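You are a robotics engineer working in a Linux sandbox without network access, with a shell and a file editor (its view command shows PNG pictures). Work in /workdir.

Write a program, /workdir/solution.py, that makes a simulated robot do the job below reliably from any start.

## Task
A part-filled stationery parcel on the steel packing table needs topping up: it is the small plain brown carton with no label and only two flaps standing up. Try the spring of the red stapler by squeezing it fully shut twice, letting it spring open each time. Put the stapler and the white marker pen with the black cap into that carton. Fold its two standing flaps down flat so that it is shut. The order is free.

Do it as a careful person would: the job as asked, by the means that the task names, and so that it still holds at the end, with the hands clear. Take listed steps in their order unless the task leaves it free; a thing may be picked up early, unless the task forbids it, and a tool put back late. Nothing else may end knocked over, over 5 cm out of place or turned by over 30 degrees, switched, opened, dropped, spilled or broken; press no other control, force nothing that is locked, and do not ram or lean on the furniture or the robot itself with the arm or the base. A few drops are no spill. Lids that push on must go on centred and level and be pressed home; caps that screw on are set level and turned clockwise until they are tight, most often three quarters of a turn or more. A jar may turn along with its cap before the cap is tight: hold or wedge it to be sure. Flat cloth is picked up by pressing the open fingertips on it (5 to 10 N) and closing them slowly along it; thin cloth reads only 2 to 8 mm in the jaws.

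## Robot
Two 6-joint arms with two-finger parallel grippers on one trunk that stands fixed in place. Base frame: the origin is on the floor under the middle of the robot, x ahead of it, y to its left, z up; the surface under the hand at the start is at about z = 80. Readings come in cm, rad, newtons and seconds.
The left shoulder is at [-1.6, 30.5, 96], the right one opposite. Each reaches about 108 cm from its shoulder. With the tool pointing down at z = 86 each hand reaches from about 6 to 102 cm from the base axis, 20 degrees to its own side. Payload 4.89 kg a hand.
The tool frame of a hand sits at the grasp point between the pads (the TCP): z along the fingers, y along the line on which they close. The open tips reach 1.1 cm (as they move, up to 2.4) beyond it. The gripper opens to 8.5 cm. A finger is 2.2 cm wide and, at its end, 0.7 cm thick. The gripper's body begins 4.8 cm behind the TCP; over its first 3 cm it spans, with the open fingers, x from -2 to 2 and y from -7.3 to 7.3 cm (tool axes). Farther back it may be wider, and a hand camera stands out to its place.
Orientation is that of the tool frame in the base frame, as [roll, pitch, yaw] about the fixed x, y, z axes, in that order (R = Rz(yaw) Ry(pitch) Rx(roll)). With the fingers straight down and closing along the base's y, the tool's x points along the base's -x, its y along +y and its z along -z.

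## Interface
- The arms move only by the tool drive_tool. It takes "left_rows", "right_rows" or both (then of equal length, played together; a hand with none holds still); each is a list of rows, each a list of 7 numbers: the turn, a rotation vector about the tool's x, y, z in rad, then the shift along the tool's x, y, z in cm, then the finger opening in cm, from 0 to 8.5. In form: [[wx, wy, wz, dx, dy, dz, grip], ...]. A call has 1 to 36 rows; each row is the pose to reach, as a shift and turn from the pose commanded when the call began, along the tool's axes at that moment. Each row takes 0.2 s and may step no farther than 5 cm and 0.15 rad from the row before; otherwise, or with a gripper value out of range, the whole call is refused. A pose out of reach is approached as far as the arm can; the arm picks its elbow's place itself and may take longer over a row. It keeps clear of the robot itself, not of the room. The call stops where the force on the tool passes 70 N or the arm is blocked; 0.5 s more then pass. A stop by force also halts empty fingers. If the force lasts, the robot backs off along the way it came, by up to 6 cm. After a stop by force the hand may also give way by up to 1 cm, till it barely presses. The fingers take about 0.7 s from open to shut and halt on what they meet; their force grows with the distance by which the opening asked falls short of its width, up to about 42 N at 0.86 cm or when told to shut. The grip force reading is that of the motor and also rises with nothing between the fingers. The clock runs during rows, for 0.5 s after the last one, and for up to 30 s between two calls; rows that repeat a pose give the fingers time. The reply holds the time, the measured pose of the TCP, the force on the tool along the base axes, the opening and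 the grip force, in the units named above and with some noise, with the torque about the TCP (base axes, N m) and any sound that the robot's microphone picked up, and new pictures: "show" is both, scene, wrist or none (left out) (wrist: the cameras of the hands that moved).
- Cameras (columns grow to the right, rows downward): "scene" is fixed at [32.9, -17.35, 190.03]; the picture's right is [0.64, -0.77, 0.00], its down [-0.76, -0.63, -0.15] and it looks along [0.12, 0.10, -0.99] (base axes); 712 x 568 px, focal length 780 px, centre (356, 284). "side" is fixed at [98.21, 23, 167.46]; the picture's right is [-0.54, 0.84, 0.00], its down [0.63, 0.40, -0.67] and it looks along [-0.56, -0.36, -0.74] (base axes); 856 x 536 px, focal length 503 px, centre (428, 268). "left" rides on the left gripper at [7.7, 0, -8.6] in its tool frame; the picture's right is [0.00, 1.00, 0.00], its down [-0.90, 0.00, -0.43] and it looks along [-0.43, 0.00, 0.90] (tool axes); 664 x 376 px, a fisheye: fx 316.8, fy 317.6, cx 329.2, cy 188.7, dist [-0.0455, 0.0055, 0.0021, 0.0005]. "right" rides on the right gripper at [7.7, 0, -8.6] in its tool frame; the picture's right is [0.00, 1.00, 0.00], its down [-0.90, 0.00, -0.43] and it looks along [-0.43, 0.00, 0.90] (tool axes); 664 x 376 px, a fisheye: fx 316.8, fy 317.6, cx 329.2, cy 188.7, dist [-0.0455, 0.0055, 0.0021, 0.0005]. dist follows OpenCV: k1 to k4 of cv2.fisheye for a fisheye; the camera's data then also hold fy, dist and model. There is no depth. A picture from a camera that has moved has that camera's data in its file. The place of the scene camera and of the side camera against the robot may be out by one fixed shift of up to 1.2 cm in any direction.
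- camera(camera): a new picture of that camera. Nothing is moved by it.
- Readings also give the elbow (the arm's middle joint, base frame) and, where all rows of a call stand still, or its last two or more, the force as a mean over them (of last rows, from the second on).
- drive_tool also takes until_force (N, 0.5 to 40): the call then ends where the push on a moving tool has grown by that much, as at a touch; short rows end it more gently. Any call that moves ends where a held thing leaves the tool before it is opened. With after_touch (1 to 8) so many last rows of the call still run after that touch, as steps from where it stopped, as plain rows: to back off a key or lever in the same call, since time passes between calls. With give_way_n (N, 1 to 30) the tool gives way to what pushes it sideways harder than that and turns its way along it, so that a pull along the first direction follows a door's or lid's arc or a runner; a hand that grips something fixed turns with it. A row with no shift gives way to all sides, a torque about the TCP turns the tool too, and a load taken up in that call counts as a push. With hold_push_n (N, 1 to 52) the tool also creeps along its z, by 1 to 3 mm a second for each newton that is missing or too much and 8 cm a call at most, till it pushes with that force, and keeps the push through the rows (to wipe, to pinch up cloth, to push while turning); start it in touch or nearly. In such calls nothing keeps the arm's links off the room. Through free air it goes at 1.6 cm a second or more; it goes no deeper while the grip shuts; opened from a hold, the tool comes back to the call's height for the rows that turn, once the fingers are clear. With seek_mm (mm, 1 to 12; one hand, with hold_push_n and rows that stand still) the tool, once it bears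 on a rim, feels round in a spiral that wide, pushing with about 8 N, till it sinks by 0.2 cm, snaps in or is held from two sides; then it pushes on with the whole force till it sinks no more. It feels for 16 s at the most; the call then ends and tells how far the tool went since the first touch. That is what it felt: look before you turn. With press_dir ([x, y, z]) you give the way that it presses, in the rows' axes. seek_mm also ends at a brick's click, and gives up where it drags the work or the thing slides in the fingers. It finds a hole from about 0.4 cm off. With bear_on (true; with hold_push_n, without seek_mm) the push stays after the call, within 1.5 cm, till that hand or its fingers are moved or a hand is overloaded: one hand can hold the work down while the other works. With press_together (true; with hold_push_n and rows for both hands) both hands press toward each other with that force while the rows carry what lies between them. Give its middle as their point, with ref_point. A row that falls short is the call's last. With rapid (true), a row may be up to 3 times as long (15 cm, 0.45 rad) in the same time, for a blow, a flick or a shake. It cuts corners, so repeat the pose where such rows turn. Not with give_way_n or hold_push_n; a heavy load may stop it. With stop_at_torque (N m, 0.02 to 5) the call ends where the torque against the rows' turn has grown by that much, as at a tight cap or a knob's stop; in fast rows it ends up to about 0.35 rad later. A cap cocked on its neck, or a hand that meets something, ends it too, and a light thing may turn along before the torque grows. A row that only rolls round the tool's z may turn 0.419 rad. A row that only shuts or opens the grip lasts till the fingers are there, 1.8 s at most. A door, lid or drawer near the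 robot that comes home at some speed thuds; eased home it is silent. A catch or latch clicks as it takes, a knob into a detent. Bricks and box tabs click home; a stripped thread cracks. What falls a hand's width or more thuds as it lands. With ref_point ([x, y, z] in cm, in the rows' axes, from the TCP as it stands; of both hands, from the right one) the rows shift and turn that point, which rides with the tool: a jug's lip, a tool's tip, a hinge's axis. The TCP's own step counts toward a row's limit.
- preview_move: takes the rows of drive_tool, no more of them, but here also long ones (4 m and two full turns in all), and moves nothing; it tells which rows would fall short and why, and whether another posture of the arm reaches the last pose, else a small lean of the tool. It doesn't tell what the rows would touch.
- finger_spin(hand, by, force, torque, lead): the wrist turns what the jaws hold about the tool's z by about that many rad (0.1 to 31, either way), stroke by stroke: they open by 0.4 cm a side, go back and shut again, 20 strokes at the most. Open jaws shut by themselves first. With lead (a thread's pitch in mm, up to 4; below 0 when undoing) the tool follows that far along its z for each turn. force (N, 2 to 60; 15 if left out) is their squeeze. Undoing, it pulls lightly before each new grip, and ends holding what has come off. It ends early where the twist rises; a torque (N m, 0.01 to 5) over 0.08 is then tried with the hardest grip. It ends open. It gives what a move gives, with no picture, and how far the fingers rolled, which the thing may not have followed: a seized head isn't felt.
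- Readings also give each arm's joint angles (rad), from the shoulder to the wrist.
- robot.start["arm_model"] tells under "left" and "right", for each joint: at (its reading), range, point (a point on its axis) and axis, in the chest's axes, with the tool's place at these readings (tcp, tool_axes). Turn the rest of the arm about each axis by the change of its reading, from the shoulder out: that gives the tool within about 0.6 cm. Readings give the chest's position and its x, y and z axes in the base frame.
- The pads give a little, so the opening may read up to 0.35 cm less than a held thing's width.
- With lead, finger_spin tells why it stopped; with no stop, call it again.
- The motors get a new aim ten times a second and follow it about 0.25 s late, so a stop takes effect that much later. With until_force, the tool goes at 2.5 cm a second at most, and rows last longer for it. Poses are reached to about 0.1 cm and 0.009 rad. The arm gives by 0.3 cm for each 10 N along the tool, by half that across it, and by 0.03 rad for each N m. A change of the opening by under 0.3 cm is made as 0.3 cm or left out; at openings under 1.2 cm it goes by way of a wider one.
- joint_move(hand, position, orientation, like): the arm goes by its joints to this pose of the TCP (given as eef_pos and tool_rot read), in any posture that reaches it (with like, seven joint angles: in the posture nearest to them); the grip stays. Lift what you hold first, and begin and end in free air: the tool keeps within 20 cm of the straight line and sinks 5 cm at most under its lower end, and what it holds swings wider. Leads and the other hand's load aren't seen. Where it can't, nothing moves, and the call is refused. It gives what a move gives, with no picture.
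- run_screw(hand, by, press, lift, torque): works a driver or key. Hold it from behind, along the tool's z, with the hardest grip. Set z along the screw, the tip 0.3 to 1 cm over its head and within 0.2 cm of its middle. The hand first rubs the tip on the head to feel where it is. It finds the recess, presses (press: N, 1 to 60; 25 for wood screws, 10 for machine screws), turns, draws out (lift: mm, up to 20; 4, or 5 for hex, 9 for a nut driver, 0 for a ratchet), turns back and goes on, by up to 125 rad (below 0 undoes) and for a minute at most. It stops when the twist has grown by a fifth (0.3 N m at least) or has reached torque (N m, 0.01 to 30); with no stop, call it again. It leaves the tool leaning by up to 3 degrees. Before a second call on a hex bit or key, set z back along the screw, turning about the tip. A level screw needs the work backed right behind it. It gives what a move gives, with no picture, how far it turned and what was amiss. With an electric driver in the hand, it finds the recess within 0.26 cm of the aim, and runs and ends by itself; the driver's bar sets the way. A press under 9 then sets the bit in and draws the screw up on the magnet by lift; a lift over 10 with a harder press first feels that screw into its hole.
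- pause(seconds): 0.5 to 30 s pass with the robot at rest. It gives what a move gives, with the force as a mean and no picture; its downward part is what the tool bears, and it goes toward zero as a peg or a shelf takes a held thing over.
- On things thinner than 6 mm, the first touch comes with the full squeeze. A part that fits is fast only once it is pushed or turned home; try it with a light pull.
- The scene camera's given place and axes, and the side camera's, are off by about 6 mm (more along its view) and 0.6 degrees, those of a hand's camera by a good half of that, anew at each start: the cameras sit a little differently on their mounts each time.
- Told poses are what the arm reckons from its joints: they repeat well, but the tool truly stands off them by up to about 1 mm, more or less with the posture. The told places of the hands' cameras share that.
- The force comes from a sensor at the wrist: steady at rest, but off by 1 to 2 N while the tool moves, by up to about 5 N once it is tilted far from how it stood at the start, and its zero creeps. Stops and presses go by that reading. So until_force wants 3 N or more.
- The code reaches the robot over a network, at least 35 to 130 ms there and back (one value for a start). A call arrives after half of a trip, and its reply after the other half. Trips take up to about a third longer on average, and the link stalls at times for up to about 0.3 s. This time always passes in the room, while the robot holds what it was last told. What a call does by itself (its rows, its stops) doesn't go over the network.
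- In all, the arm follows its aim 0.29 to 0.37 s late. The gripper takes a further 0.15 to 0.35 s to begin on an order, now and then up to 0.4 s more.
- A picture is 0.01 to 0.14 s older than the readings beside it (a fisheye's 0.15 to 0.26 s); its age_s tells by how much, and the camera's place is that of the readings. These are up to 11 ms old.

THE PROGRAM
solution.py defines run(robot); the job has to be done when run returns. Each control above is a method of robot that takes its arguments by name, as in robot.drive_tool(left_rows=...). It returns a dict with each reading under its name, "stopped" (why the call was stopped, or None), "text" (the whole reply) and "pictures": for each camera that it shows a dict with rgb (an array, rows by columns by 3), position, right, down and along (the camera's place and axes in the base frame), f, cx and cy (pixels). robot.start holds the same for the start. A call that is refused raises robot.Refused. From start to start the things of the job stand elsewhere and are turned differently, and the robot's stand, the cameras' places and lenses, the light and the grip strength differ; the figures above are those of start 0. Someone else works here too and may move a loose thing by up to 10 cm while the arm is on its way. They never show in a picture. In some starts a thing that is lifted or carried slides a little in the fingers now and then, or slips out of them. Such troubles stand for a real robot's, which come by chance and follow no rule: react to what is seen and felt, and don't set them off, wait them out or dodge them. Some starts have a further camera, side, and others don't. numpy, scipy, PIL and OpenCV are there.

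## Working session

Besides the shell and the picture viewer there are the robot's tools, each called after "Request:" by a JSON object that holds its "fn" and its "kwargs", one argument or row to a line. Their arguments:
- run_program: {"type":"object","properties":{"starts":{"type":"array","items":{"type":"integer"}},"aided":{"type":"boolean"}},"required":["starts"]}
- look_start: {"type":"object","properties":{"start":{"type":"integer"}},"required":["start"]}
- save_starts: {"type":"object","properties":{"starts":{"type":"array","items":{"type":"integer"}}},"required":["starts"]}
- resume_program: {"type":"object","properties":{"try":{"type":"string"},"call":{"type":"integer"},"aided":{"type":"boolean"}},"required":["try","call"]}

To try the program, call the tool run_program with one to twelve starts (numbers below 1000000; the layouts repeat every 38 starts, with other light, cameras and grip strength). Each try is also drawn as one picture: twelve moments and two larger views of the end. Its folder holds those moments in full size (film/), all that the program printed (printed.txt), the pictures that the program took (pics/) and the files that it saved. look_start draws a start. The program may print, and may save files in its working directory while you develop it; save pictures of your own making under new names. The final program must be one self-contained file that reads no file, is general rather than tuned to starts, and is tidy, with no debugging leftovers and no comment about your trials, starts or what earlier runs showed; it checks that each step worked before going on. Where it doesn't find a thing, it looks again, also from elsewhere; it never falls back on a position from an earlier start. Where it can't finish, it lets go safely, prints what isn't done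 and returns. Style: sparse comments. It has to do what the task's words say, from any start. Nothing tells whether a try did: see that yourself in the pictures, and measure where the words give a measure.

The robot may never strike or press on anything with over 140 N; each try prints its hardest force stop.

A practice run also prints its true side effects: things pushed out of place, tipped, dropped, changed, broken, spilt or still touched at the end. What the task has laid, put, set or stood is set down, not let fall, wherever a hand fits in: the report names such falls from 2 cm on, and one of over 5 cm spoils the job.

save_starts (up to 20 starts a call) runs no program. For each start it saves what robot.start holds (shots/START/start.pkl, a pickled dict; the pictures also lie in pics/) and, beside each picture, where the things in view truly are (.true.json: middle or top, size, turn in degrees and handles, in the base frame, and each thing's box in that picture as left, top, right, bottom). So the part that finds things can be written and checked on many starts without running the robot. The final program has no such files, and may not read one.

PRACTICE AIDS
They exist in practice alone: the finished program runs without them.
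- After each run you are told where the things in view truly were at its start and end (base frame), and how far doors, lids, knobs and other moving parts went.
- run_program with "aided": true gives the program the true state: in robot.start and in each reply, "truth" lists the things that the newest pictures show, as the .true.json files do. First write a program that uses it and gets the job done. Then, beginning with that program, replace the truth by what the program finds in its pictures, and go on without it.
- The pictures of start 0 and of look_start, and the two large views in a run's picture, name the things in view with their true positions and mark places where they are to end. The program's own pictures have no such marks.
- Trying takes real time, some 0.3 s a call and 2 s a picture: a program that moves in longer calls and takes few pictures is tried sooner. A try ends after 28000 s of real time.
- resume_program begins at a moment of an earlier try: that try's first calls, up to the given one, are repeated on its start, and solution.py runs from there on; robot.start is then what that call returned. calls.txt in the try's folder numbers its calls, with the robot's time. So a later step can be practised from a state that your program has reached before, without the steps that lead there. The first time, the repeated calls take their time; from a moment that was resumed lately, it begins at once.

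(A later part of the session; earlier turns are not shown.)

Request:
{"fn": "run_program", "kwargs": {
  "starts": [322,323,326,328,329,330,332,333,334,335,336,337]
}}

```text
start 322: the program ran to its end; ended at 282 s after 94 calls; force stops 0; side effects: none; picture: runs/027_start322/film.png
truly, at the start (base frame, cm): stapler arm middle [44.2, 29.1, 84.1], turned to -0.0 degrees (shut 0.0, open 9.0); stapler middle [44.1, 29.2, 81.6], turned -39.0 degrees; plain parcel carton top [50.7, -8.7, 80.6], turned -86.0 degrees; marker pen middle [66.9, 30.7, 80.9], turned -86.0 degrees; plain parcel carton front flap middle [41.2, -9.4, 104.8], turned to 1.7 degrees (shut 90.0, open -10.0); plain parcel carton back flap middle [60.0, -8.0, 104.8], turned to 3.4 degrees (shut 90.0, open -10.0); plain parcel carton right flap middle [51.4, -17.2, 95.6], turned to 168.0 degrees (shut 90.0, open -10.0); plain parcel carton left flap middle [50.0, -0.2, 95.6], turned to 168.0 degrees (shut 90.0, open -10.0); long parcel carton left flap middle [48.2, -47.2, 104.9], turned to 1.4 degrees (shut 90.0, open -10.0); plain parcel carton middle [50.7, -8.7, 90.1], turned -86.0 degrees
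truly, at the end (base frame, cm): stapler arm middle [52.3, -9.0, 89.7], turned to -0.0 degrees (shut 0.0, open 9.0); stapler middle [52.2, -9.1, 87.2], turned 43.0 degrees; plain parcel carton top [50.7, -8.7, 80.6], turned -86.0 degrees; marker pen middle [48.4, -7.4, 86.5], turned 47.0 degrees; plain parcel carton front flap middle [46.0, -9.1, 99.9], turned to 90.1 degrees (shut 90.0, open -10.0); plain parcel carton back flap middle [55.4, -8.4, 99.9], turned to 90.0 degrees (shut 90.0, open -10.0); long parcel carton front flap middle [37.8, -56.8, 104.7], turned to -10.0 degrees (shut 90.0, open -10.0); long parcel carton right flap middle [49.6, -64.7, 104.9], turned to 0.0 degrees (shut 90.0, open -10.0); long parcel carton left flap middle [48.2, -47.2, 104.9], turned to 1.4 degrees (shut 90.0, open -10.0); long parcel carton back flap middle [59.7, -55.0, 104.8], turned to -7.0 degrees (shut 90.0, open -10.0); long parcel carton middle [48.9, -55.9, 90.1], turned -85.0 degrees
truly, parts that move: stapler arm turns from 0 (shut) to 9 (open) degrees: -0 at the start, -0 to 9 on the way, -0 at the end; plain parcel carton front flap turns from 90 (shut) to -10 (open) degrees: 1.7 at the start, 1.7 to 90.1 on the way, 90.1 at the end; plain parcel carton back flap turns from 90 (shut) to -10 (open) degrees: 3.4 at the start, 3.4 to 90.1 on the way, 90 at the end; plain parcel carton right flap turns from 90 (shut) to -10 (open) degrees: 168 at the start, 168 to 168.1 on the way, 168.1 at the end; plain parcel carton left flap turns from 90 (shut) to -10 (open) degrees: 168 at the start, 168 to 168.1 on the way, 168.1 at the end; long parcel carton left flap turns from 90 (shut) to -10 (open) degrees: 1.4 at the start, 1.4 to 1.4 on the way, 1.4 at the end; long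 parcel carton front flap turns from 90 (shut) to -10 (open) degrees: -10 at the start, -10 to -10 on the way, -10 at the end; long parcel carton right flap turns from 90 (shut) to -10 (open) degrees: 0 at the start, 0 to 0 on the way, 0 at the end
Done.

start 323: the program ran to its end; ended at 302 s after 102 calls; force stops 0; side effects: none; picture: runs/027_start323/film.png
truly, at the start (base frame, cm): stapler arm middle [36.8, -1.4, 84.1], turned to -0.0 degrees (shut 0.0, open 9.0); stapler middle [36.7, -1.4, 81.6], turned -9.0 degrees; plain parcel carton top [46.0, -18.9, 80.6], turned -84.0 degrees; marker pen middle [45.8, 13.3, 80.9], turned -50.0 degrees; plain parcel carton front flap middle [37.6, -19.8, 104.7], turned to 13.2 degrees (shut 90.0, open -10.0); plain parcel carton back flap middle [55.3, -17.9, 104.8], turned to 3.4 degrees (shut 90.0, open -10.0); plain parcel carton left flap middle [45.1, -10.4, 95.6], turned to 168.0 degrees (shut 90.0, open -10.0); long parcel carton left flap middle [43.2, -57.1, 104.9], turned to 1.4 degrees (shut 90.0, open -10.0); plain parcel carton right flap middle [46.9, -27.4, 95.6], turned to 168.0 degrees (shut 90.0, open -10.0); rice cracker case front flap middle [78.0, 4.4, 106.8], turned to 97.2 degrees (shut 90.0, open -10.0); long parcel carton back flap middle [54.7, -64.9, 104.8], turned to -7.0 degrees (shut 90.0, open -10.0); long parcel carton front flap middle [32.8, -66.7, 104.7], turned to -10.0 degrees (shut 90.0, open -10.0); plain parcel carton middle [46.0, -18.9, 90.1], turned -84.0 degrees
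truly, at the end (base frame, cm): stapler arm middle [44.1, -19.5, 89.7], turned to -0.0 degrees (shut 0.0, open 9.0); stapler middle [44.2, -19.4, 87.2], turned -122.0 degrees; marker pen middle [48.8, -20.2, 86.6], turned 48.0 degrees; plain parcel carton front flap middle [41.3, -19.4, 99.9], turned to 90.1 degrees (shut 90.0, open -10.0); plain parcel carton back flap middle [50.7, -18.4, 99.9], turned to 90.0 degrees (shut 90.0, open -10.0); long parcel carton front flap middle [32.8, -66.7, 104.7], turned to -10.0 degrees (shut 90.0, open -10.0); long parcel carton left flap middle [43.2, -57.1, 104.9], turned to 1.4 degrees (shut 90.0, open -10.0); long parcel carton right flap middle [44.6, -74.6, 104.9], turned to 0.0 degrees (shut 90.0, open -10.0); long parcel carton back flap middle [54.7, -64.9, 104.8], turned to -7.0 degrees (shut 90.0, open -10.0); long parcel carton middle [43.9, -65.8, 90.1], turned -85.0 degrees; custard puff case front flap middle [75.2, -63.7, 109.4], turned to 99.0 degrees (shut 90.0, open -10.0)
truly, parts that move: stapler arm turns from 0 (shut) to 9 (open) degrees: -0 at the start, -0 to 9 on the way, -0 at the end; plain parcel carton front flap turns from 90 (shut) to -10 (open) degrees: 13.2 at the start, 13.2 to 90.1 on the way, 90.1 at the end; plain parcel carton back flap turns from 90 (shut) to -10 (open) degrees: 3.4 at the start, 3.4 to 90.1 on the way, 90 at the end; plain parcel carton left flap turns from 90 (shut) to -10 (open) degrees: 168 at the start, 168 to 168.1 on the way, 168.1 at the end; long parcel carton left flap turns from 90 (shut) to -10 (open) degrees: 1.4 at the start, 1.4 to 1.4 on the way, 1.4 at the end; plain parcel carton right flap turns from 90 (shut) to -10 (open) degrees: 168 at the start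, 168 to 168.1 on the way, 168.1 at the end; rice cracker case front flap turns from 90 (shut) to -10 (open) degrees: 97.2 at the start, 97.2 to 97.2 on the way, 97.2 at the end; long parcel carton back flap turns from 90 (shut) to -10 (open) degrees: -7 at the start, -7 to -7 on the way, -7 at the end
Done.

start 326: the program ran to its end; ended at 286 s after 101 calls; force stops 0; side effects: none; picture: runs/027_start326/film.png
truly, at the start (base frame, cm): stapler arm middle [54.7, 19.7, 84.1], turned to -0.0 degrees (shut 0.0, open 9.0); stapler middle [54.7, 19.6, 81.6], turned 79.0 degrees; plain parcel carton top [50.7, -22.0, 80.6], turned -86.0 degrees; marker pen middle [65.4, 7.2, 80.9], turned -119.0 degrees; plain parcel carton front flap middle [41.2, -22.7, 104.8], turned to 1.7 degrees (shut 90.0, open -10.0); plain parcel carton back flap middle [60.0, -21.3, 104.8], turned to 3.4 degrees (shut 90.0, open -10.0); plain parcel carton right flap middle [51.4, -30.5, 95.6], turned to 168.0 degrees (shut 90.0, open -10.0); long parcel carton left flap middle [48.2, -60.5, 104.9], turned to 1.4 degrees (shut 90.0, open -10.0); plain parcel carton left flap middle [50.0, -13.5, 95.6], turned to 168.0 degrees (shut 90.0, open -10.0); plain parcel carton middle [50.7, -22.0, 90.1], turned -86.0 degrees; long parcel carton back flap middle [59.7, -68.3, 104.8], turned to -7.0 degrees (shut 90.0, open -10.0); long parcel carton front flap middle [37.8, -70.1, 104.7], turned to -10.0 degrees (shut 90.0, open -10.0); brown tape roll middle [50.7, -22.0, 83.1], turned -90.0 degrees
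truly, at the end (base frame, cm): stapler arm middle [50.0, -21.4, 89.7], turned to -0.0 degrees (shut 0.0, open 9.0); stapler middle [49.9, -21.5, 87.2], turned 44.0 degrees; plain parcel carton top [50.7, -22.0, 80.6], turned -86.0 degrees; marker pen middle [53.0, -24.0, 86.6], turned 43.0 degrees; plain parcel carton front flap middle [46.0, -22.4, 99.9], turned to 90.1 degrees (shut 90.0, open -10.0); plain parcel carton back flap middle [55.4, -21.6, 99.9], turned to 90.0 degrees (shut 90.0, open -10.0); long parcel carton front flap middle [37.8, -70.1, 104.7], turned to -10.0 degrees (shut 90.0, open -10.0); long parcel carton left flap middle [48.2, -60.5, 104.9], turned to 1.4 degrees (shut 90.0, open -10.0); long parcel carton right flap middle [49.6, -78.0, 104.9], turned to 0.0 degrees (shut 90.0, open -10.0); long parcel carton back flap middle [59.7, -68.3, 104.8], turned to -7.0 degrees (shut 90.0, open -10.0); long parcel carton middle [48.9, -69.2, 90.1], turned -85.0 degrees
truly, parts that move: stapler arm turns from 0 (shut) to 9 (open) degrees: -0 at the start, -0 to 9 on the way, -0 at the end; plain parcel carton front flap turns from 90 (shut) to -10 (open) degrees: 1.7 at the start, 1.7 to 90.1 on the way, 90.1 at the end; plain parcel carton back flap turns from 90 (shut) to -10 (open) degrees: 3.4 at the start, 3.4 to 90.1 on the way, 90 at the end; plain parcel carton right flap turns from 90 (shut) to -10 (open) degrees: 168 at the start, 168 to 168.1 on the way, 168.1 at the end; long parcel carton left flap turns from 90 (shut) to -10 (open) degrees: 1.4 at the start, 1.4 to 1.4 on the way, 1.4 at the end; plain parcel carton left flap turns from 90 (shut) to -10 (open) degrees: 168 at the start, 168 to 168.1 on the way, 168.1 at the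 end; long parcel carton back flap turns from 90 (shut) to -10 (open) degrees: -7 at the start, -7 to -7 on the way, -7 at the end; long parcel carton front flap turns from 90 (shut) to -10 (open) degrees: -10 at the start, -10 to -10 on the way, -10 at the end
Done.

start 328: the program ran to its end; ended at 278 s after 102 calls; force stops 0; side effects: none; picture: runs/027_start328/film.png
truly, at the start (base frame, cm): stapler arm middle [44.8, 11.6, 84.1], turned to -0.0 degrees (shut 0.0, open 9.0); stapler middle [44.9, 11.7, 81.6], turned -125.0 degrees; marker pen middle [53.3, 23.6, 80.9], turned -17.0 degrees; plain parcel carton front flap middle [41.2, -22.0, 104.8], turned to 1.7 degrees (shut 90.0, open -10.0); plain parcel carton back flap middle [60.0, -20.6, 104.8], turned to 3.4 degrees (shut 90.0, open -10.0); plain parcel carton left flap middle [50.0, -12.8, 95.6], turned to 168.0 degrees (shut 90.0, open -10.0); plain parcel carton right flap middle [51.4, -29.8, 95.6], turned to 168.0 degrees (shut 90.0, open -10.0); rice cracker case front flap middle [83.0, -0.6, 106.8], turned to 97.2 degrees (shut 90.0, open -10.0); long parcel carton left flap middle [48.2, -59.8, 104.9], turned to 1.4 degrees (shut 90.0, open -10.0)
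truly, at the end (base frame, cm): stapler arm middle [52.1, -21.7, 89.7], turned to -0.0 degrees (shut 0.0, open 9.0); stapler middle [52.2, -21.6, 87.2], turned -137.0 degrees; marker pen middle [48.5, -19.3, 86.5], turned -136.0 degrees; plain parcel carton front flap middle [46.0, -21.7, 99.9], turned to 90.1 degrees (shut 90.0, open -10.0); plain parcel carton back flap middle [55.4, -20.9, 99.9], turned to 90.0 degrees (shut 90.0, open -10.0); long parcel carton front flap middle [37.8, -69.4, 104.7], turned to -10.0 degrees (shut 90.0, open -10.0); long parcel carton left flap middle [48.2, -59.8, 104.9], turned to 1.4 degrees (shut 90.0, open -10.0); long parcel carton right flap middle [49.6, -77.3, 104.9], turned to 0.0 degrees (shut 90.0, open -10.0); long parcel carton back flap middle [59.7, -67.6, 104.8], turned to -7.0 degrees (shut 90.0, open -10.0); long parcel carton middle [48.9, -68.5, 90.1], turned -85.0 degrees
truly, parts that move: stapler arm turns from 0 (shut) to 9 (open) degrees: -0 at the start, -0 to 9 on the way, -0 at the end; plain parcel carton front flap turns from 90 (shut) to -10 (open) degrees: 1.7 at the start, 1.7 to 90.1 on the way, 90.1 at the end; plain parcel carton back flap turns from 90 (shut) to -10 (open) degrees: 3.4 at the start, 3.4 to 90.1 on the way, 90 at the end; plain parcel carton left flap turns from 90 (shut) to -10 (open) degrees: 168 at the start, 168 to 168.1 on the way, 168.1 at the end; plain parcel carton right flap turns from 90 (shut) to -10 (open) degrees: 168 at the start, 168 to 168.1 on the way, 168.1 at the end; rice cracker case front flap turns from 90 (shut) to -10 (open) degrees: 97.2 at the start, 97.2 to 97.2 on the way, 97.2 at the end; long parcel carton left flap turns from 90 (shut) to -10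 (open) degrees: 1.4 at the start, 1.4 to 1.4 on the way, 1.4 at the end; long parcel carton front flap turns from 90 (shut) to -10 (open) degrees: -10 at the start, -10 to -10 on the way, -10 at the end
Done.

start 329: the program ran to its end; ended at 346 s after 122 calls; force stops 0; side effects: none; picture: runs/027_start329/film.png
truly, at the start (base frame, cm): stapler arm middle [36.6, -10.7, 84.1], turned to -0.0 degrees (shut 0.0, open 9.0); stapler middle [36.7, -10.6, 81.6], turned -111.0 degrees; plain parcel carton top [50.7, -35.7, 80.6], turned -86.0 degrees; marker pen middle [62.5, -5.3, 80.9], turned 43.0 degrees; plain parcel carton front flap middle [41.2, -36.4, 104.8], turned to 1.7 degrees (shut 90.0, open -10.0); plain parcel carton back flap middle [60.0, -35.0, 104.8], turned to 3.4 degrees (shut 90.0, open -10.0); long parcel carton left flap middle [48.2, -74.2, 104.9], turned to 1.4 degrees (shut 90.0, open -10.0); plain parcel carton right flap middle [51.3, -44.2, 95.6], turned to 168.0 degrees (shut 90.0, open -10.0); plain parcel carton left flap middle [50.0, -27.2, 95.6], turned to 168.0 degrees (shut 90.0, open -10.0); long parcel carton back flap middle [59.7, -82.0, 104.8], turned to -7.0 degrees (shut 90.0, open -10.0); long parcel carton front flap middle [37.8, -83.8, 104.7], turned to -10.0 degrees (shut 90.0, open -10.0); custard puff case front flap middle [80.2, -68.7, 109.4], turned to 99.0 degrees (shut 90.0, open -10.0); plain parcel carton middle [50.7, -35.7, 90.1], turned -86.0 degrees; long parcel carton right flap middle [49.6, -91.7, 104.9], turned to 0.0 degrees (shut 90.0, open -10.0)
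truly, at the end (base frame, cm): stapler arm middle [51.5, -35.3, 89.7], turned to -0.0 degrees (shut 0.0, open 9.0); stapler middle [51.6, -35.4, 87.2], turned 142.0 degrees; marker pen middle [47.4, -36.7, 86.5], turned -38.0 degrees; plain parcel carton front flap middle [46.0, -36.1, 99.9], turned to 90.0 degrees (shut 90.0, open -10.0); plain parcel carton back flap middle [55.4, -35.3, 99.9], turned to 90.0 degrees (shut 90.0, open -10.0); long parcel carton left flap middle [48.2, -74.2, 104.9], turned to 1.4 degrees (shut 90.0, open -10.0); long parcel carton front flap middle [37.8, -83.8, 104.7], turned to -10.0 degrees (shut 90.0, open -10.0); plain parcel carton right flap middle [51.4, -44.3, 95.6], turned to 168.1 degrees (shut 90.0, open -10.0); long parcel carton back flap middle [59.7, -82.0, 104.8], turned to -7.0 degrees (shut 90.0, open -10.0); long parcel carton right flap middle [49.6, -91.7, 104.9], turned to 0.0 degrees (shut 90.0, open -10.0)
truly, parts that move: stapler arm turns from 0 (shut) to 9 (open) degrees: -0 at the start, -0 to 9 on the way, -0 at the end; plain parcel carton front flap turns from 90 (shut) to -10 (open) degrees: 1.7 at the start, 1.7 to 90 on the way, 90 at the end; plain parcel carton back flap turns from 90 (shut) to -10 (open) degrees: 3.4 at the start, 3.4 to 90.1 on the way, 90 at the end; long parcel carton left flap turns from 90 (shut) to -10 (open) degrees: 1.4 at the start, 1.4 to 1.4 on the way, 1.4 at the end; plain parcel carton right flap turns from 90 (shut) to -10 (open) degrees: 168 at the start, 168 to 168.1 on the way, 168.1 at the end; plain parcel carton left flap turns from 90 (shut) to -10 (open) degrees: 168 at the start, 168 to 168.1 on the way, 168.1 at the end; long parcel carton back flap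 turns from 90 (shut) to -10 (open) degrees: -7 at the start, -7 to -7 on the way, -7 at the end; long parcel carton front flap turns from 90 (shut) to -10 (open) degrees: -10 at the start, -10 to -10 on the way, -10 at the end
Done.

start 330: the program ran to its end; ended at 382 s after 129 calls; force stops 0; side effects: none; picture: runs/027_start330/film.png
truly, at the start (base frame, cm): stapler arm middle [31.5, 40.8, 84.1], turned to -0.0 degrees (shut 0.0, open 9.0); stapler middle [31.5, 40.7, 81.6], turned 73.0 degrees; plain parcel carton top [45.7, -4.4, 80.6], turned -86.0 degrees; marker pen middle [54.1, 31.3, 80.9], turned 109.0 degrees; plain parcel carton front flap middle [36.2, -5.1, 104.8], turned to 1.7 degrees (shut 90.0, open -10.0); plain parcel carton back flap middle [55.0, -3.7, 104.8], turned to 3.4 degrees (shut 90.0, open -10.0); plain parcel carton right flap middle [46.4, -12.9, 95.6], turned to 168.0 degrees (shut 90.0, open -10.0); plain parcel carton left flap middle [45.0, 4.1, 95.6], turned to 168.0 degrees (shut 90.0, open -10.0); long parcel carton left flap middle [43.2, -42.9, 104.9], turned to 1.4 degrees (shut 90.0, open -10.0); plain parcel carton middle [45.7, -4.4, 90.1], turned -86.0 degrees; brown tape roll middle [45.7, -4.4, 83.1], turned -90.0 degrees
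truly, at the end (base frame, cm): stapler arm middle [47.7, -4.5, 89.7], turned to -0.0 degrees (shut 0.0, open 9.0); stapler middle [47.6, -4.6, 87.2], turned 39.0 degrees; marker pen middle [42.8, -3.4, 86.6], turned -135.0 degrees; plain parcel carton front flap middle [41.0, -4.8, 99.9], turned to 90.0 degrees (shut 90.0, open -10.0); plain parcel carton back flap middle [50.4, -4.0, 99.9], turned to 90.0 degrees (shut 90.0, open -10.0); long parcel carton front flap middle [32.8, -52.5, 104.7], turned to -10.0 degrees (shut 90.0, open -10.0); long parcel carton right flap middle [44.6, -60.4, 104.9], turned to 0.0 degrees (shut 90.0, open -10.0); long parcel carton left flap middle [43.2, -42.9, 104.9], turned to 1.4 degrees (shut 90.0, open -10.0); long parcel carton back flap middle [54.7, -50.7, 104.8], turned to -7.0 degrees (shut 90.0, open -10.0); long parcel carton middle [43.9, -51.6, 90.1], turned -85.0 degrees
truly, parts that move: stapler arm turns from 0 (shut) to 9 (open) degrees: -0 at the start, -0 to 9 on the way, -0 at the end; plain parcel carton front flap turns from 90 (shut) to -10 (open) degrees: 1.7 at the start, 1.7 to 90 on the way, 90 at the end; plain parcel carton back flap turns from 90 (shut) to -10 (open) degrees: 3.4 at the start, 3.4 to 90.1 on the way, 90 at the end; plain parcel carton right flap turns from 90 (shut) to -10 (open) degrees: 168 at the start, 168 to 168.1 on the way, 168.1 at the end; plain parcel carton left flap turns from 90 (shut) to -10 (open) degrees: 168 at the start, 168 to 168.1 on the way, 168.1 at the end; long parcel carton left flap turns from 90 (shut) to -10 (open) degrees: 1.4 at the start, 1.4 to 1.4 on the way, 1.4 at the end; long parcel carton front flap turns from 90 (shut) to -10 (open) degrees: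 -10 at the start, -10 to -10 on the way, -10 at the end; long parcel carton right flap turns from 90 (shut) to -10 (open) degrees: 0 at the start, 0 to 0 on the way, 0 at the end
Done.

start 332: the program ran to its end; ended at 378 s after 130 calls; force stops 0; side effects: none; picture: runs/027_start332/film.png
truly, at the start (base frame, cm): stapler arm middle [41.5, 24.2, 84.1], turned to -0.0 degrees (shut 0.0, open 9.0); stapler middle [41.5, 24.3, 81.6], turned -89.0 degrees; plain parcel carton top [50.7, -18.8, 80.6], turned -86.0 degrees; marker pen middle [64.0, 9.6, 80.9], turned -19.0 degrees; plain parcel carton front flap middle [41.2, -19.5, 104.8], turned to 1.7 degrees (shut 90.0, open -10.0); plain parcel carton back flap middle [60.0, -18.1, 104.8], turned to 3.4 degrees (shut 90.0, open -10.0); plain parcel carton right flap middle [51.4, -27.3, 95.6], turned to 168.0 degrees (shut 90.0, open -10.0); plain parcel carton left flap middle [50.0, -10.3, 95.6], turned to 168.0 degrees (shut 90.0, open -10.0); long parcel carton left flap middle [48.2, -57.3, 104.9], turned to 1.4 degrees (shut 90.0, open -10.0); plain parcel carton middle [50.7, -18.8, 90.1], turned -86.0 degrees; brown tape roll middle [50.7, -18.8, 83.1], turned -90.0 degrees; rice cracker case front flap middle [83.0, -5.6, 106.8], turned to 97.2 degrees (shut 90.0, open -10.0); long parcel carton back flap middle [59.7, -65.1, 104.8], turned to -7.0 degrees (shut 90.0, open -10.0)
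truly, at the end (base frame, cm): stapler arm middle [52.4, -19.2, 89.7], turned to -0.0 degrees (shut 0.0, open 9.0); stapler middle [52.5, -19.1, 87.2], turned -135.0 degrees; plain parcel carton top [50.7, -18.8, 80.6], turned -86.0 degrees; marker pen middle [48.3, -17.5, 86.5], turned -136.0 degrees; plain parcel carton front flap middle [46.0, -19.2, 99.9], turned to 90.1 degrees (shut 90.0, open -10.0); plain parcel carton back flap middle [55.4, -18.4, 99.9], turned to 90.0 degrees (shut 90.0, open -10.0); long parcel carton front flap middle [37.8, -66.9, 104.7], turned to -10.0 degrees (shut 90.0, open -10.0); long parcel carton left flap middle [48.2, -57.3, 104.9], turned to 1.4 degrees (shut 90.0, open -10.0); long parcel carton right flap middle [49.6, -74.8, 104.9], turned to 0.0 degrees (shut 90.0, open -10.0); long parcel carton back flap middle [59.7, -65.1, 104.8], turned to -7.0 degrees (shut 90.0, open -10.0); long parcel carton middle [48.9, -66.0, 90.1], turned -85.0 degrees
truly, parts that move: stapler arm turns from 0 (shut) to 9 (open) degrees: -0 at the start, -0 to 9 on the way, -0 at the end; plain parcel carton front flap turns from 90 (shut) to -10 (open) degrees: 1.7 at the start, 1.7 to 90.1 on the way, 90.1 at the end; plain parcel carton back flap turns from 90 (shut) to -10 (open) degrees: 3.4 at the start, 3.4 to 90.1 on the way, 90 at the end; plain parcel carton right flap turns from 90 (shut) to -10 (open) degrees: 168 at the start, 168 to 168.1 on the way, 168.1 at the end; plain parcel carton left flap turns from 90 (shut) to -10 (open) degrees: 168 at the start, 168 to 168.1 on the way, 168.1 at the end; long parcel carton left flap turns from 90 (shut) to -10 (open) degrees: 1.4 at the start, 1.4 to 1.4 on the way, 1.4 at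 the end; rice cracker case front flap turns from 90 (shut) to -10 (open) degrees: 97.2 at the start, 97.2 to 97.2 on the way, 97.2 at the end; long parcel carton back flap turns from 90 (shut) to -10 (open) degrees: -7 at the start, -7 to -7 on the way, -7 at the end
Done.

start 333: the program ran to its end; ended at 369 s after 132 calls; force stops 0; side effects: none; picture: runs/027_start333/film.png
truly, at the start (base frame, cm): stapler arm middle [38.6, 4.2, 84.1], turned to -0.0 degrees (shut 0.0, open 9.0); stapler middle [38.6, 4.1, 81.6], turned 92.0 degrees; marker pen middle [47.8, -13.8, 80.9], turned 153.0 degrees; plain parcel carton front flap middle [41.2, -36.0, 104.8], turned to 1.7 degrees (shut 90.0, open -10.0); plain parcel carton back flap middle [60.0, -34.6, 104.8], turned to 3.4 degrees (shut 90.0, open -10.0); plain parcel carton right flap middle [51.3, -43.8, 95.6], turned to 168.0 degrees (shut 90.0, open -10.0); plain parcel carton left flap middle [50.0, -26.8, 95.6], turned to 168.0 degrees (shut 90.0, open -10.0); long parcel carton left flap middle [48.2, -73.7, 104.9], turned to 1.4 degrees (shut 90.0, open -10.0)
truly, at the end (base frame, cm): stapler arm middle [50.5, -33.9, 89.7], turned to -0.0 degrees (shut 0.0, open 9.0); stapler middle [50.4, -33.9, 87.2], turned -26.0 degrees; plain parcel carton front flap middle [46.0, -35.7, 99.9], turned to 90.1 degrees (shut 90.0, open -10.0); plain parcel carton back flap middle [55.4, -34.9, 99.9], turned to 90.0 degrees (shut 90.0, open -10.0); long parcel carton left flap middle [48.2, -73.7, 104.9], turned to 1.4 degrees (shut 90.0, open -10.0); long parcel carton front flap middle [37.8, -83.3, 104.7], turned to -10.0 degrees (shut 90.0, open -10.0); plain parcel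 carton right flap middle [51.4, -43.9, 95.6], turned to 168.1 degrees (shut 90.0, open -10.0); long parcel carton back flap middle [59.7, -81.5, 104.8], turned to -7.0 degrees (shut 90.0, open -10.0); long parcel carton right flap middle [49.6, -91.2, 104.9], turned to 0.0 degrees (shut 90.0, open -10.0)
truly, parts that move: stapler arm turns from 0 (shut) to 9 (open) degrees: -0 at the start, -0 to 9 on the way, -0 at the end; plain parcel carton front flap turns from 90 (shut) to -10 (open) degrees: 1.7 at the start, 1.7 to 90.2 on the way, 90.1 at the end; plain parcel carton back flap turns from 90 (shut) to -10 (open) degrees: 3.4 at the start, 3.4 to 90 on the way, 90 at the end; plain parcel carton right flap turns from 90 (shut) to -10 (open) degrees: 168 at the start, 168 to 168.1 on the way, 168.1 at the end; plain parcel carton left flap turns from 90 (shut) to -10 (open) degrees: 168 at the start, 168 to 168.1 on the way, 168.1 at the end; long parcel carton left flap turns from 90 (shut) to -10 (open) degrees: 1.4 at the start, 1.4 to 1.4 on the way, 1.4 at the end; long parcel carton front flap turns from 90 (shut) to -10 (open) degrees: -10 at the start, -10 to -10 on the way, -10 at the end; long parcel carton back flap turns from 90 (shut) to -10 (open) degrees: -7 at the start, -7 to -7 on the way, -7 at the end
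Done.

start 334: the program ran to its end; ended at 349 s after 122 calls; force stops 0; side effects: none; picture: runs/027_start334/film.png
truly, at the start (base frame, cm): stapler arm middle [49.5, 28.8, 84.1], turned to -0.0 degrees (shut 0.0, open 9.0); stapler middle [49.6, 28.7, 81.6], turned 134.0 degrees; plain parcel carton top [53.3, -17.9, 80.6], turned -86.0 degrees; marker pen middle [72.5, 25.4, 80.9], turned 43.0 degrees; plain parcel carton front flap middle [43.8, -18.6, 104.8], turned to 1.7 degrees (shut 90.0, open -10.0); plain parcel carton back flap middle [62.6, -17.2, 104.8], turned to 3.4 degrees (shut 90.0, open -10.0); plain parcel carton right flap middle [54.0, -26.4, 95.6], turned to 168.0 degrees (shut 90.0, open -10.0); long parcel carton left flap middle [50.8, -56.4, 104.9], turned to 1.4 degrees (shut 90.0, open -10.0); plain parcel carton left flap middle [52.6, -9.4, 95.6], turned to 168.0 degrees (shut 90.0, open -10.0); rice cracker case front flap middle [78.0, -0.6, 106.8], turned to 97.2 degrees (shut 90.0, open -10.0); plain parcel carton middle [53.3, -17.9, 90.1], turned -86.0 degrees; long parcel carton front flap middle [40.4, -66.0, 104.7], turned to -10.0 degrees (shut 90.0, open -10.0); long parcel carton back flap middle [62.3, -64.2, 104.8], turned to -7.0 degrees (shut 90.0, open -10.0); brown tape roll middle [53.3, -17.9, 83.1], turned -90.0 degrees
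truly, at the end (base frame, cm): stapler arm middle [50.9, -18.1, 89.7], turned to -0.0 degrees (shut 0.0, open 9.0); stapler middle [50.8, -18.1, 87.2], turned -41.0 degrees; marker pen middle [54.8, -16.3, 86.5], turned -37.0 degrees; plain parcel carton front flap middle [48.6, -18.3, 99.9], turned to 90.1 degrees (shut 90.0, open -10.0); plain parcel carton back flap middle [58.0, -17.5, 99.9], turned to 90.0 degrees (shut 90.0, open -10.0); long parcel carton front flap middle [40.4, -66.0, 104.7], turned to -10.0 degrees (shut 90.0, open -10.0); long parcel carton left flap middle [50.8, -56.4, 104.9], turned to 1.4 degrees (shut 90.0, open -10.0); long parcel carton right flap middle [52.2, -73.9, 104.9], turned to 0.0 degrees (shut 90.0, open -10.0); long parcel carton back flap middle [62.3, -64.2, 104.8], turned to -7.0 degrees (shut 90.0, open -10.0); long parcel carton middle [51.5, -65.1, 90.1], turned -85.0 degrees
truly, parts that move: stapler arm turns from 0 (shut) to 9 (open) degrees: -0 at the start, -0 to 9 on the way, -0 at the end; plain parcel carton front flap turns from 90 (shut) to -10 (open) degrees: 1.7 at the start, 1.7 to 90.1 on the way, 90.1 at the end; plain parcel carton back flap turns from 90 (shut) to -10 (open) degrees: 3.4 at the start, 3.4 to 90.1 on the way, 90 at the end; plain parcel carton right flap turns from 90 (shut) to -10 (open) degrees: 168 at the start, 168 to 168.1 on the way, 168.1 at the end; long parcel carton left flap turns from 90 (shut) to -10 (open) degrees: 1.4 at the start, 1.4 to 1.4 on the way, 1.4 at the end; plain parcel carton left flap turns from 90 (shut) to -10 (open) degrees: 168 at the start, 168 to 168.1 on the way, 168.1 at the end; rice cracker case front flap turns from 90 (shut) to -10 (open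) degrees: 97.2 at the start, 97.2 to 97.2 on the way, 97.2 at the end; long parcel carton front flap turns from 90 (shut) to -10 (open) degrees: -10 at the start, -10 to -10 on the way, -10 at the end
Done.

start 335: the program ran to its end; ended at 276 s after 96 calls; force stops 0; side effects: none; picture: runs/027_start335/film.png
truly, at the start (base frame, cm): stapler arm middle [44.7, 26.0, 84.1], turned to -0.0 degrees (shut 0.0, open 9.0); stapler middle [44.6, 26.1, 81.6], turned -37.0 degrees; plain parcel carton top [45.7, -0.1, 80.6], turned -86.0 degrees; marker pen middle [49.1, 36.0, 80.9], turned -172.0 degrees; plain parcel carton front flap middle [36.2, -0.8, 104.8], turned to 1.7 degrees (shut 90.0, open -10.0); plain parcel carton back flap middle [55.0, 0.6, 104.8], turned to 3.4 degrees (shut 90.0, open -10.0); plain parcel carton right flap middle [46.4, -8.6, 95.6], turned to 168.0 degrees (shut 90.0, open -10.0); plain parcel carton left flap middle [45.0, 8.4, 95.6], turned to 168.0 degrees (shut 90.0, open -10.0); long parcel carton left flap middle [43.2, -38.6, 104.9], turned to 1.4 degrees (shut 90.0, open -10.0); plain parcel carton middle [45.7, -0.1, 90.1], turned -86.0 degrees
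truly, at the end (base frame, cm): stapler arm middle [47.1, -0.8, 89.7], turned to -0.0 degrees (shut 0.0, open 9.0); stapler middle [47.2, -0.7, 87.2], turned -138.0 degrees; plain parcel carton top [45.7, -0.1, 80.6], turned -86.0 degrees; marker pen middle [43.0, 1.2, 86.6], turned -135.0 degrees; plain parcel carton front flap middle [41.0, -0.5, 99.9], turned to 90.1 degrees (shut 90.0, open -10.0); plain parcel carton back flap middle [50.4, 0.3, 99.9], turned to 90.0 degrees (shut 90.0, open -10.0); long parcel carton right flap middle [44.6, -56.1, 104.9], turned to 0.0 degrees (shut 90.0, open -10.0); long parcel carton front flap middle [32.8, -48.2, 104.7], turned to -10.0 degrees (shut 90.0, open -10.0); long parcel carton left flap middle [43.2, -38.6, 104.9], turned to 1.4 degrees (shut 90.0, open -10.0); long parcel carton back flap middle [54.7, -46.4, 104.8], turned to -7.0 degrees (shut 90.0, open -10.0); long parcel carton middle [43.9, -47.3, 90.1], turned -85.0 degrees; custard puff case front flap middle [75.2, -63.7, 109.4], turned to 99.0 degrees (shut 90.0, open -10.0)
truly, parts that move: stapler arm turns from 0 (shut) to 9 (open) degrees: -0 at the start, -0 to 9 on the way, -0 at the end; plain parcel carton front flap turns from 90 (shut) to -10 (open) degrees: 1.7 at the start, 1.7 to 90.1 on the way, 90.1 at the end; plain parcel carton back flap turns from 90 (shut) to -10 (open) degrees: 3.4 at the start, 3.4 to 90.1 on the way, 90 at the end; plain parcel carton right flap turns from 90 (shut) to -10 (open) degrees: 168 at the start, 168 to 168.1 on the way, 168.1 at the end; plain parcel carton left flap turns from 90 (shut) to -10 (open) degrees: 168 at the start, 168 to 168.1 on the way, 168.1 at the end; long parcel carton left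 flap turns from 90 (shut) to -10 (open) degrees: 1.4 at the start, 1.4 to 1.4 on the way, 1.4 at the end; long parcel carton right flap turns from 90 (shut) to -10 (open) degrees: 0 at the start, 0 to 0 on the way, 0 at the end; long parcel carton front flap turns from 90 (shut) to -10 (open) degrees: -10 at the start, -10 to -10 on the way, -10 at the end
Done.

start 336: the program ran to its end; ended at 372 s after 128 calls; force stops 0; side effects: none; picture: runs/027_start336/film.png
truly, at the start (base frame, cm): stapler arm middle [36.0, 13.0, 84.1], turned to -0.0 degrees (shut 0.0, open 9.0); stapler middle [35.9, 12.9, 81.6], turned 35.0 degrees; plain parcel carton top [55.6, -22.9, 80.6], turned -86.0 degrees; marker pen middle [59.2, 11.4, 80.9], turned 68.0 degrees; plain parcel carton front flap middle [46.1, -23.6, 104.8], turned to 1.7 degrees (shut 90.0, open -10.0); plain parcel carton back flap middle [64.9, -22.2, 104.8], turned to 3.4 degrees (shut 90.0, open -10.0); plain parcel carton right flap middle [56.3, -31.4, 95.6], turned to 168.0 degrees (shut 90.0, open -10.0); long parcel carton left flap middle [53.1, -61.4, 104.9], turned to 1.4 degrees (shut 90.0, open -10.0); plain parcel carton left flap middle [54.9, -14.4, 95.6], turned to 168.0 degrees (shut 90.0, open -10.0); plain parcel carton middle [55.6, -22.9, 90.1], turned -86.0 degrees; long parcel carton back flap middle [64.6, -69.2, 104.8], turned to -7.0 degrees (shut 90.0, open -10.0); brown tape roll middle [55.6, -22.9, 83.1], turned -90.0 degrees; long parcel carton front flap middle [42.7, -71.0, 104.7], turned to -10.0 degrees (shut 90.0, open -10.0); rice cracker case front flap middle [83.0, -5.6, 106.8], turned to 97.2 degrees (shut 90.0, open -10.0)
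truly, at the end (base frame, cm): stapler arm middle [57.3, -22.6, 89.7], turned to -0.0 degrees (shut 0.0, open 9.0); stapler middle [57.2, -22.5, 87.2], turned -37.0 degrees; marker pen middle [53.0, -24.2, 86.5], turned -37.0 degrees; plain parcel carton front flap middle [50.9, -23.3, 99.9], turned to 90.1 degrees (shut 90.0, open -10.0); plain parcel carton back flap middle [60.3, -22.5, 99.9], turned to 90.0 degrees (shut 90.0, open -10.0); long parcel carton front flap middle [42.7, -71.0, 104.7], turned to -10.0 degrees (shut 90.0, open -10.0); long parcel carton left flap middle [53.1, -61.4, 104.9], turned to 1.4 degrees (shut 90.0, open -10.0); long parcel carton right flap middle [54.5, -78.9, 104.9], turned to 0.0 degrees (shut 90.0, open -10.0); long parcel carton back flap middle [64.6, -69.2, 104.8], turned to -7.0 degrees (shut 90.0, open -10.0)
truly, parts that move: stapler arm turns from 0 (shut) to 9 (open) degrees: -0 at the start, -0 to 9 on the way, -0 at the end; plain parcel carton front flap turns from 90 (shut) to -10 (open) degrees: 1.7 at the start, 1.7 to 90.1 on the way, 90.1 at the end; plain parcel carton back flap turns from 90 (shut) to -10 (open) degrees: 3.4 at the start, 3.4 to 90.1 on the way, 90 at the end; plain parcel carton right flap turns from 90 (shut) to -10 (open) degrees: 168 at the start, 168 to 168.1 on the way, 168.1 at the end; long parcel carton left flap turns from 90 (shut) to -10 (open) degrees: 1.4 at the start, 1.4 to 1.4 on the way, 1.4 at the end; plain parcel carton left flap turns from 90 (shut) to -10 (open) degrees: 168 at the start, 168 to 168.1 on the way, 168.1 at the end; long parcel carton back flap turns from 90 (shut) to -10 (open) degrees: -7 at the start, -7 to -7 on the way, -7 at the end; long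 parcel carton front flap turns from 90 (shut) to -10 (open) degrees: -10 at the start, -10 to -10 on the way, -10 at the end
Done.

start 337: the program ran to its end; ended at 284 s after 103 calls; force stops 0; side effects: none; picture: runs/027_start337/film.png
truly, at the start (base frame, cm): stapler arm middle [48.8, 7.9, 84.1], turned to -0.0 degrees (shut 0.0, open 9.0); stapler middle [48.9, 7.8, 81.6], turned 154.0 degrees; plain parcel carton top [55.7, -23.9, 80.6], turned -86.0 degrees; marker pen middle [67.7, 10.8, 80.9], turned -42.0 degrees; plain parcel carton front flap middle [46.2, -24.6, 104.8], turned to 1.7 degrees (shut 90.0, open -10.0); plain parcel carton back flap middle [65.0, -23.2, 104.8], turned to 3.4 degrees (shut 90.0, open -10.0); plain parcel carton right flap middle [56.4, -32.4, 95.6], turned to 168.0 degrees (shut 90.0, open -10.0); plain parcel carton left flap middle [55.0, -15.4, 95.6], turned to 168.0 degrees (shut 90.0, open -10.0); long parcel carton left flap middle [53.2, -62.4, 104.9], turned to 1.4 degrees (shut 90.0, open -10.0); plain parcel carton middle [55.7, -23.9, 90.1], turned -86.0 degrees; long parcel carton front flap middle [42.8, -72.0, 104.7], turned to -10.0 degrees (shut 90.0, open -10.0)
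truly, at the end (base frame, cm): stapler arm middle [54.4, -22.8, 89.7], turned to -0.0 degrees (shut 0.0, open 9.0); stapler middle [54.2, -22.9, 87.2], turned 39.0 degrees; plain parcel carton top [55.7, -23.9, 80.6], turned -86.0 degrees; marker pen middle [57.4, -25.7, 86.5], turned -138.0 degrees; plain parcel carton front flap middle [51.0, -24.3, 99.9], turned to 90.1 degrees (shut 90.0, open -10.0); plain parcel carton back flap middle [60.4, -23.5, 99.9], turned to 90.0 degrees (shut 90.0, open -10.0); long parcel carton front flap middle [42.8, -72.0, 104.7], turned to -10.0 degrees (shut 90.0, open -10.0); long parcel carton left flap middle [53.2, -62.4, 104.9], turned to 1.4 degrees (shut 90.0, open -10.0); long parcel carton right flap middle [54.6, -79.9, 104.9], turned to 0.0 degrees (shut 90.0, open -10.0); long parcel carton back flap middle [64.7, -70.2, 104.8], turned to -7.0 degrees (shut 90.0, open -10.0)
truly, parts that move: stapler arm turns from 0 (shut) to 9 (open) degrees: -0 at the start, -0 to 9 on the way, -0 at the end; plain parcel carton front flap turns from 90 (shut) to -10 (open) degrees: 1.7 at the start, 1.7 to 90.1 on the way, 90.1 at the end; plain parcel carton back flap turns from 90 (shut) to -10 (open) degrees: 3.4 at the start, 3.4 to 90.1 on the way, 90 at the end; plain parcel carton right flap turns from 90 (shut) to -10 (open) degrees: 168 at the start, 168 to 168.1 on the way, 168.1 at the end; plain parcel carton left flap turns from 90 (shut) to -10 (open) degrees: 168 at the start, 168 to 168.1 on the way, 168.1 at the end; long parcel carton left flap turns from 90 (shut) to -10 (open) degrees: 1.4 at the start, 1.4 to 1.4 on the way, 1.4 at the end; long parcel carton front flap turns from 90 (shut) to -10 (open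) degrees: -10 at the start, -10 to -10 on the way, -10 at the end; long parcel carton right flap turns from 90 (shut) to -10 (open) degrees: 0 at the start, 0 to 0 on the way, 0 at the end
Done.
```

```bash
cd /workdir; ls runs | tail -15; ls runs/027_start333 runs/027_start333/pics | head -120; cat runs/027_start333/printed.txt
```

```text
026_start213
026_start249
026_start278
027_start322
027_start323
027_start326
027_start328
027_start329
027_start330
027_start332
027_start333
027_start334
027_start335
027_start336
027_start337
runs/027_start333:
calls.txt
film
film.png
pics
printed.txt
solution.py

runs/027_start333/pics:
000_left.json
000_left.png
000_right.json
000_right.png
000_scene.json
000_scene.png
000_side.json
000_side.png
004_scene.json
004_scene.png
005_side.json
005_side.png
007_right.json
007_right.png
011_right.json
011_right.png
014_right.json
014_right.png
018_right.json
018_right.png
022_left.json
022_left.png
026_left.json
026_left.png
029_left.json
029_left.png
031_left.json
031_left.png
037_scene.json
037_scene.png
038_side.json
038_side.png
041_right.json
041_right.png
045_right.json
045_right.png
052_left.json
052_left.png
055_left.json
055_left.png
061_left.json
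061_left.png
069_left.json
069_left.png
072_left.json
072_left.png
074_left.json
074_left.png
110_right.json
110_right.png
113_right.json
113_right.png
121_scene.json
121_scene.png
122_side.json
122_side.png
125_right.json
125_right.png
129_right.json
129_right.png
131_right.json
131_right.png
134_right.json
134_right.png
140_right.json
140_right.png
147_right.json
147_right.png
159_right.json
159_right.png
162_right.json
162_right.png
Done.
```

```bash
cd /workdir; for d in runs/027_*; do echo "== $d"; cat $d/printed.txt | head -30; wc -l $d/calls.txt; done
```

```text
== runs/027_start322
Done.
94 runs/027_start322/calls.txt
== runs/027_start323
Done.
102 runs/027_start323/calls.txt
== runs/027_start326
Done.
101 runs/027_start326/calls.txt
== runs/027_start328
Done.
102 runs/027_start328/calls.txt
== runs/027_start329
Done.
122 runs/027_start329/calls.txt
== runs/027_start330
Done.
129 runs/027_start330/calls.txt
== runs/027_start332
Done.
130 runs/027_start332/calls.txt
== runs/027_start333
Done.
132 runs/027_start333/calls.txt
== runs/027_start334
Done.
122 runs/027_start334/calls.txt
== runs/027_start335
Done.
96 runs/027_start335/calls.txt
== runs/027_start336
Done.
128 runs/027_start336/calls.txt
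== runs/027_start337
Done.
103 runs/027_start337/calls.txt
```

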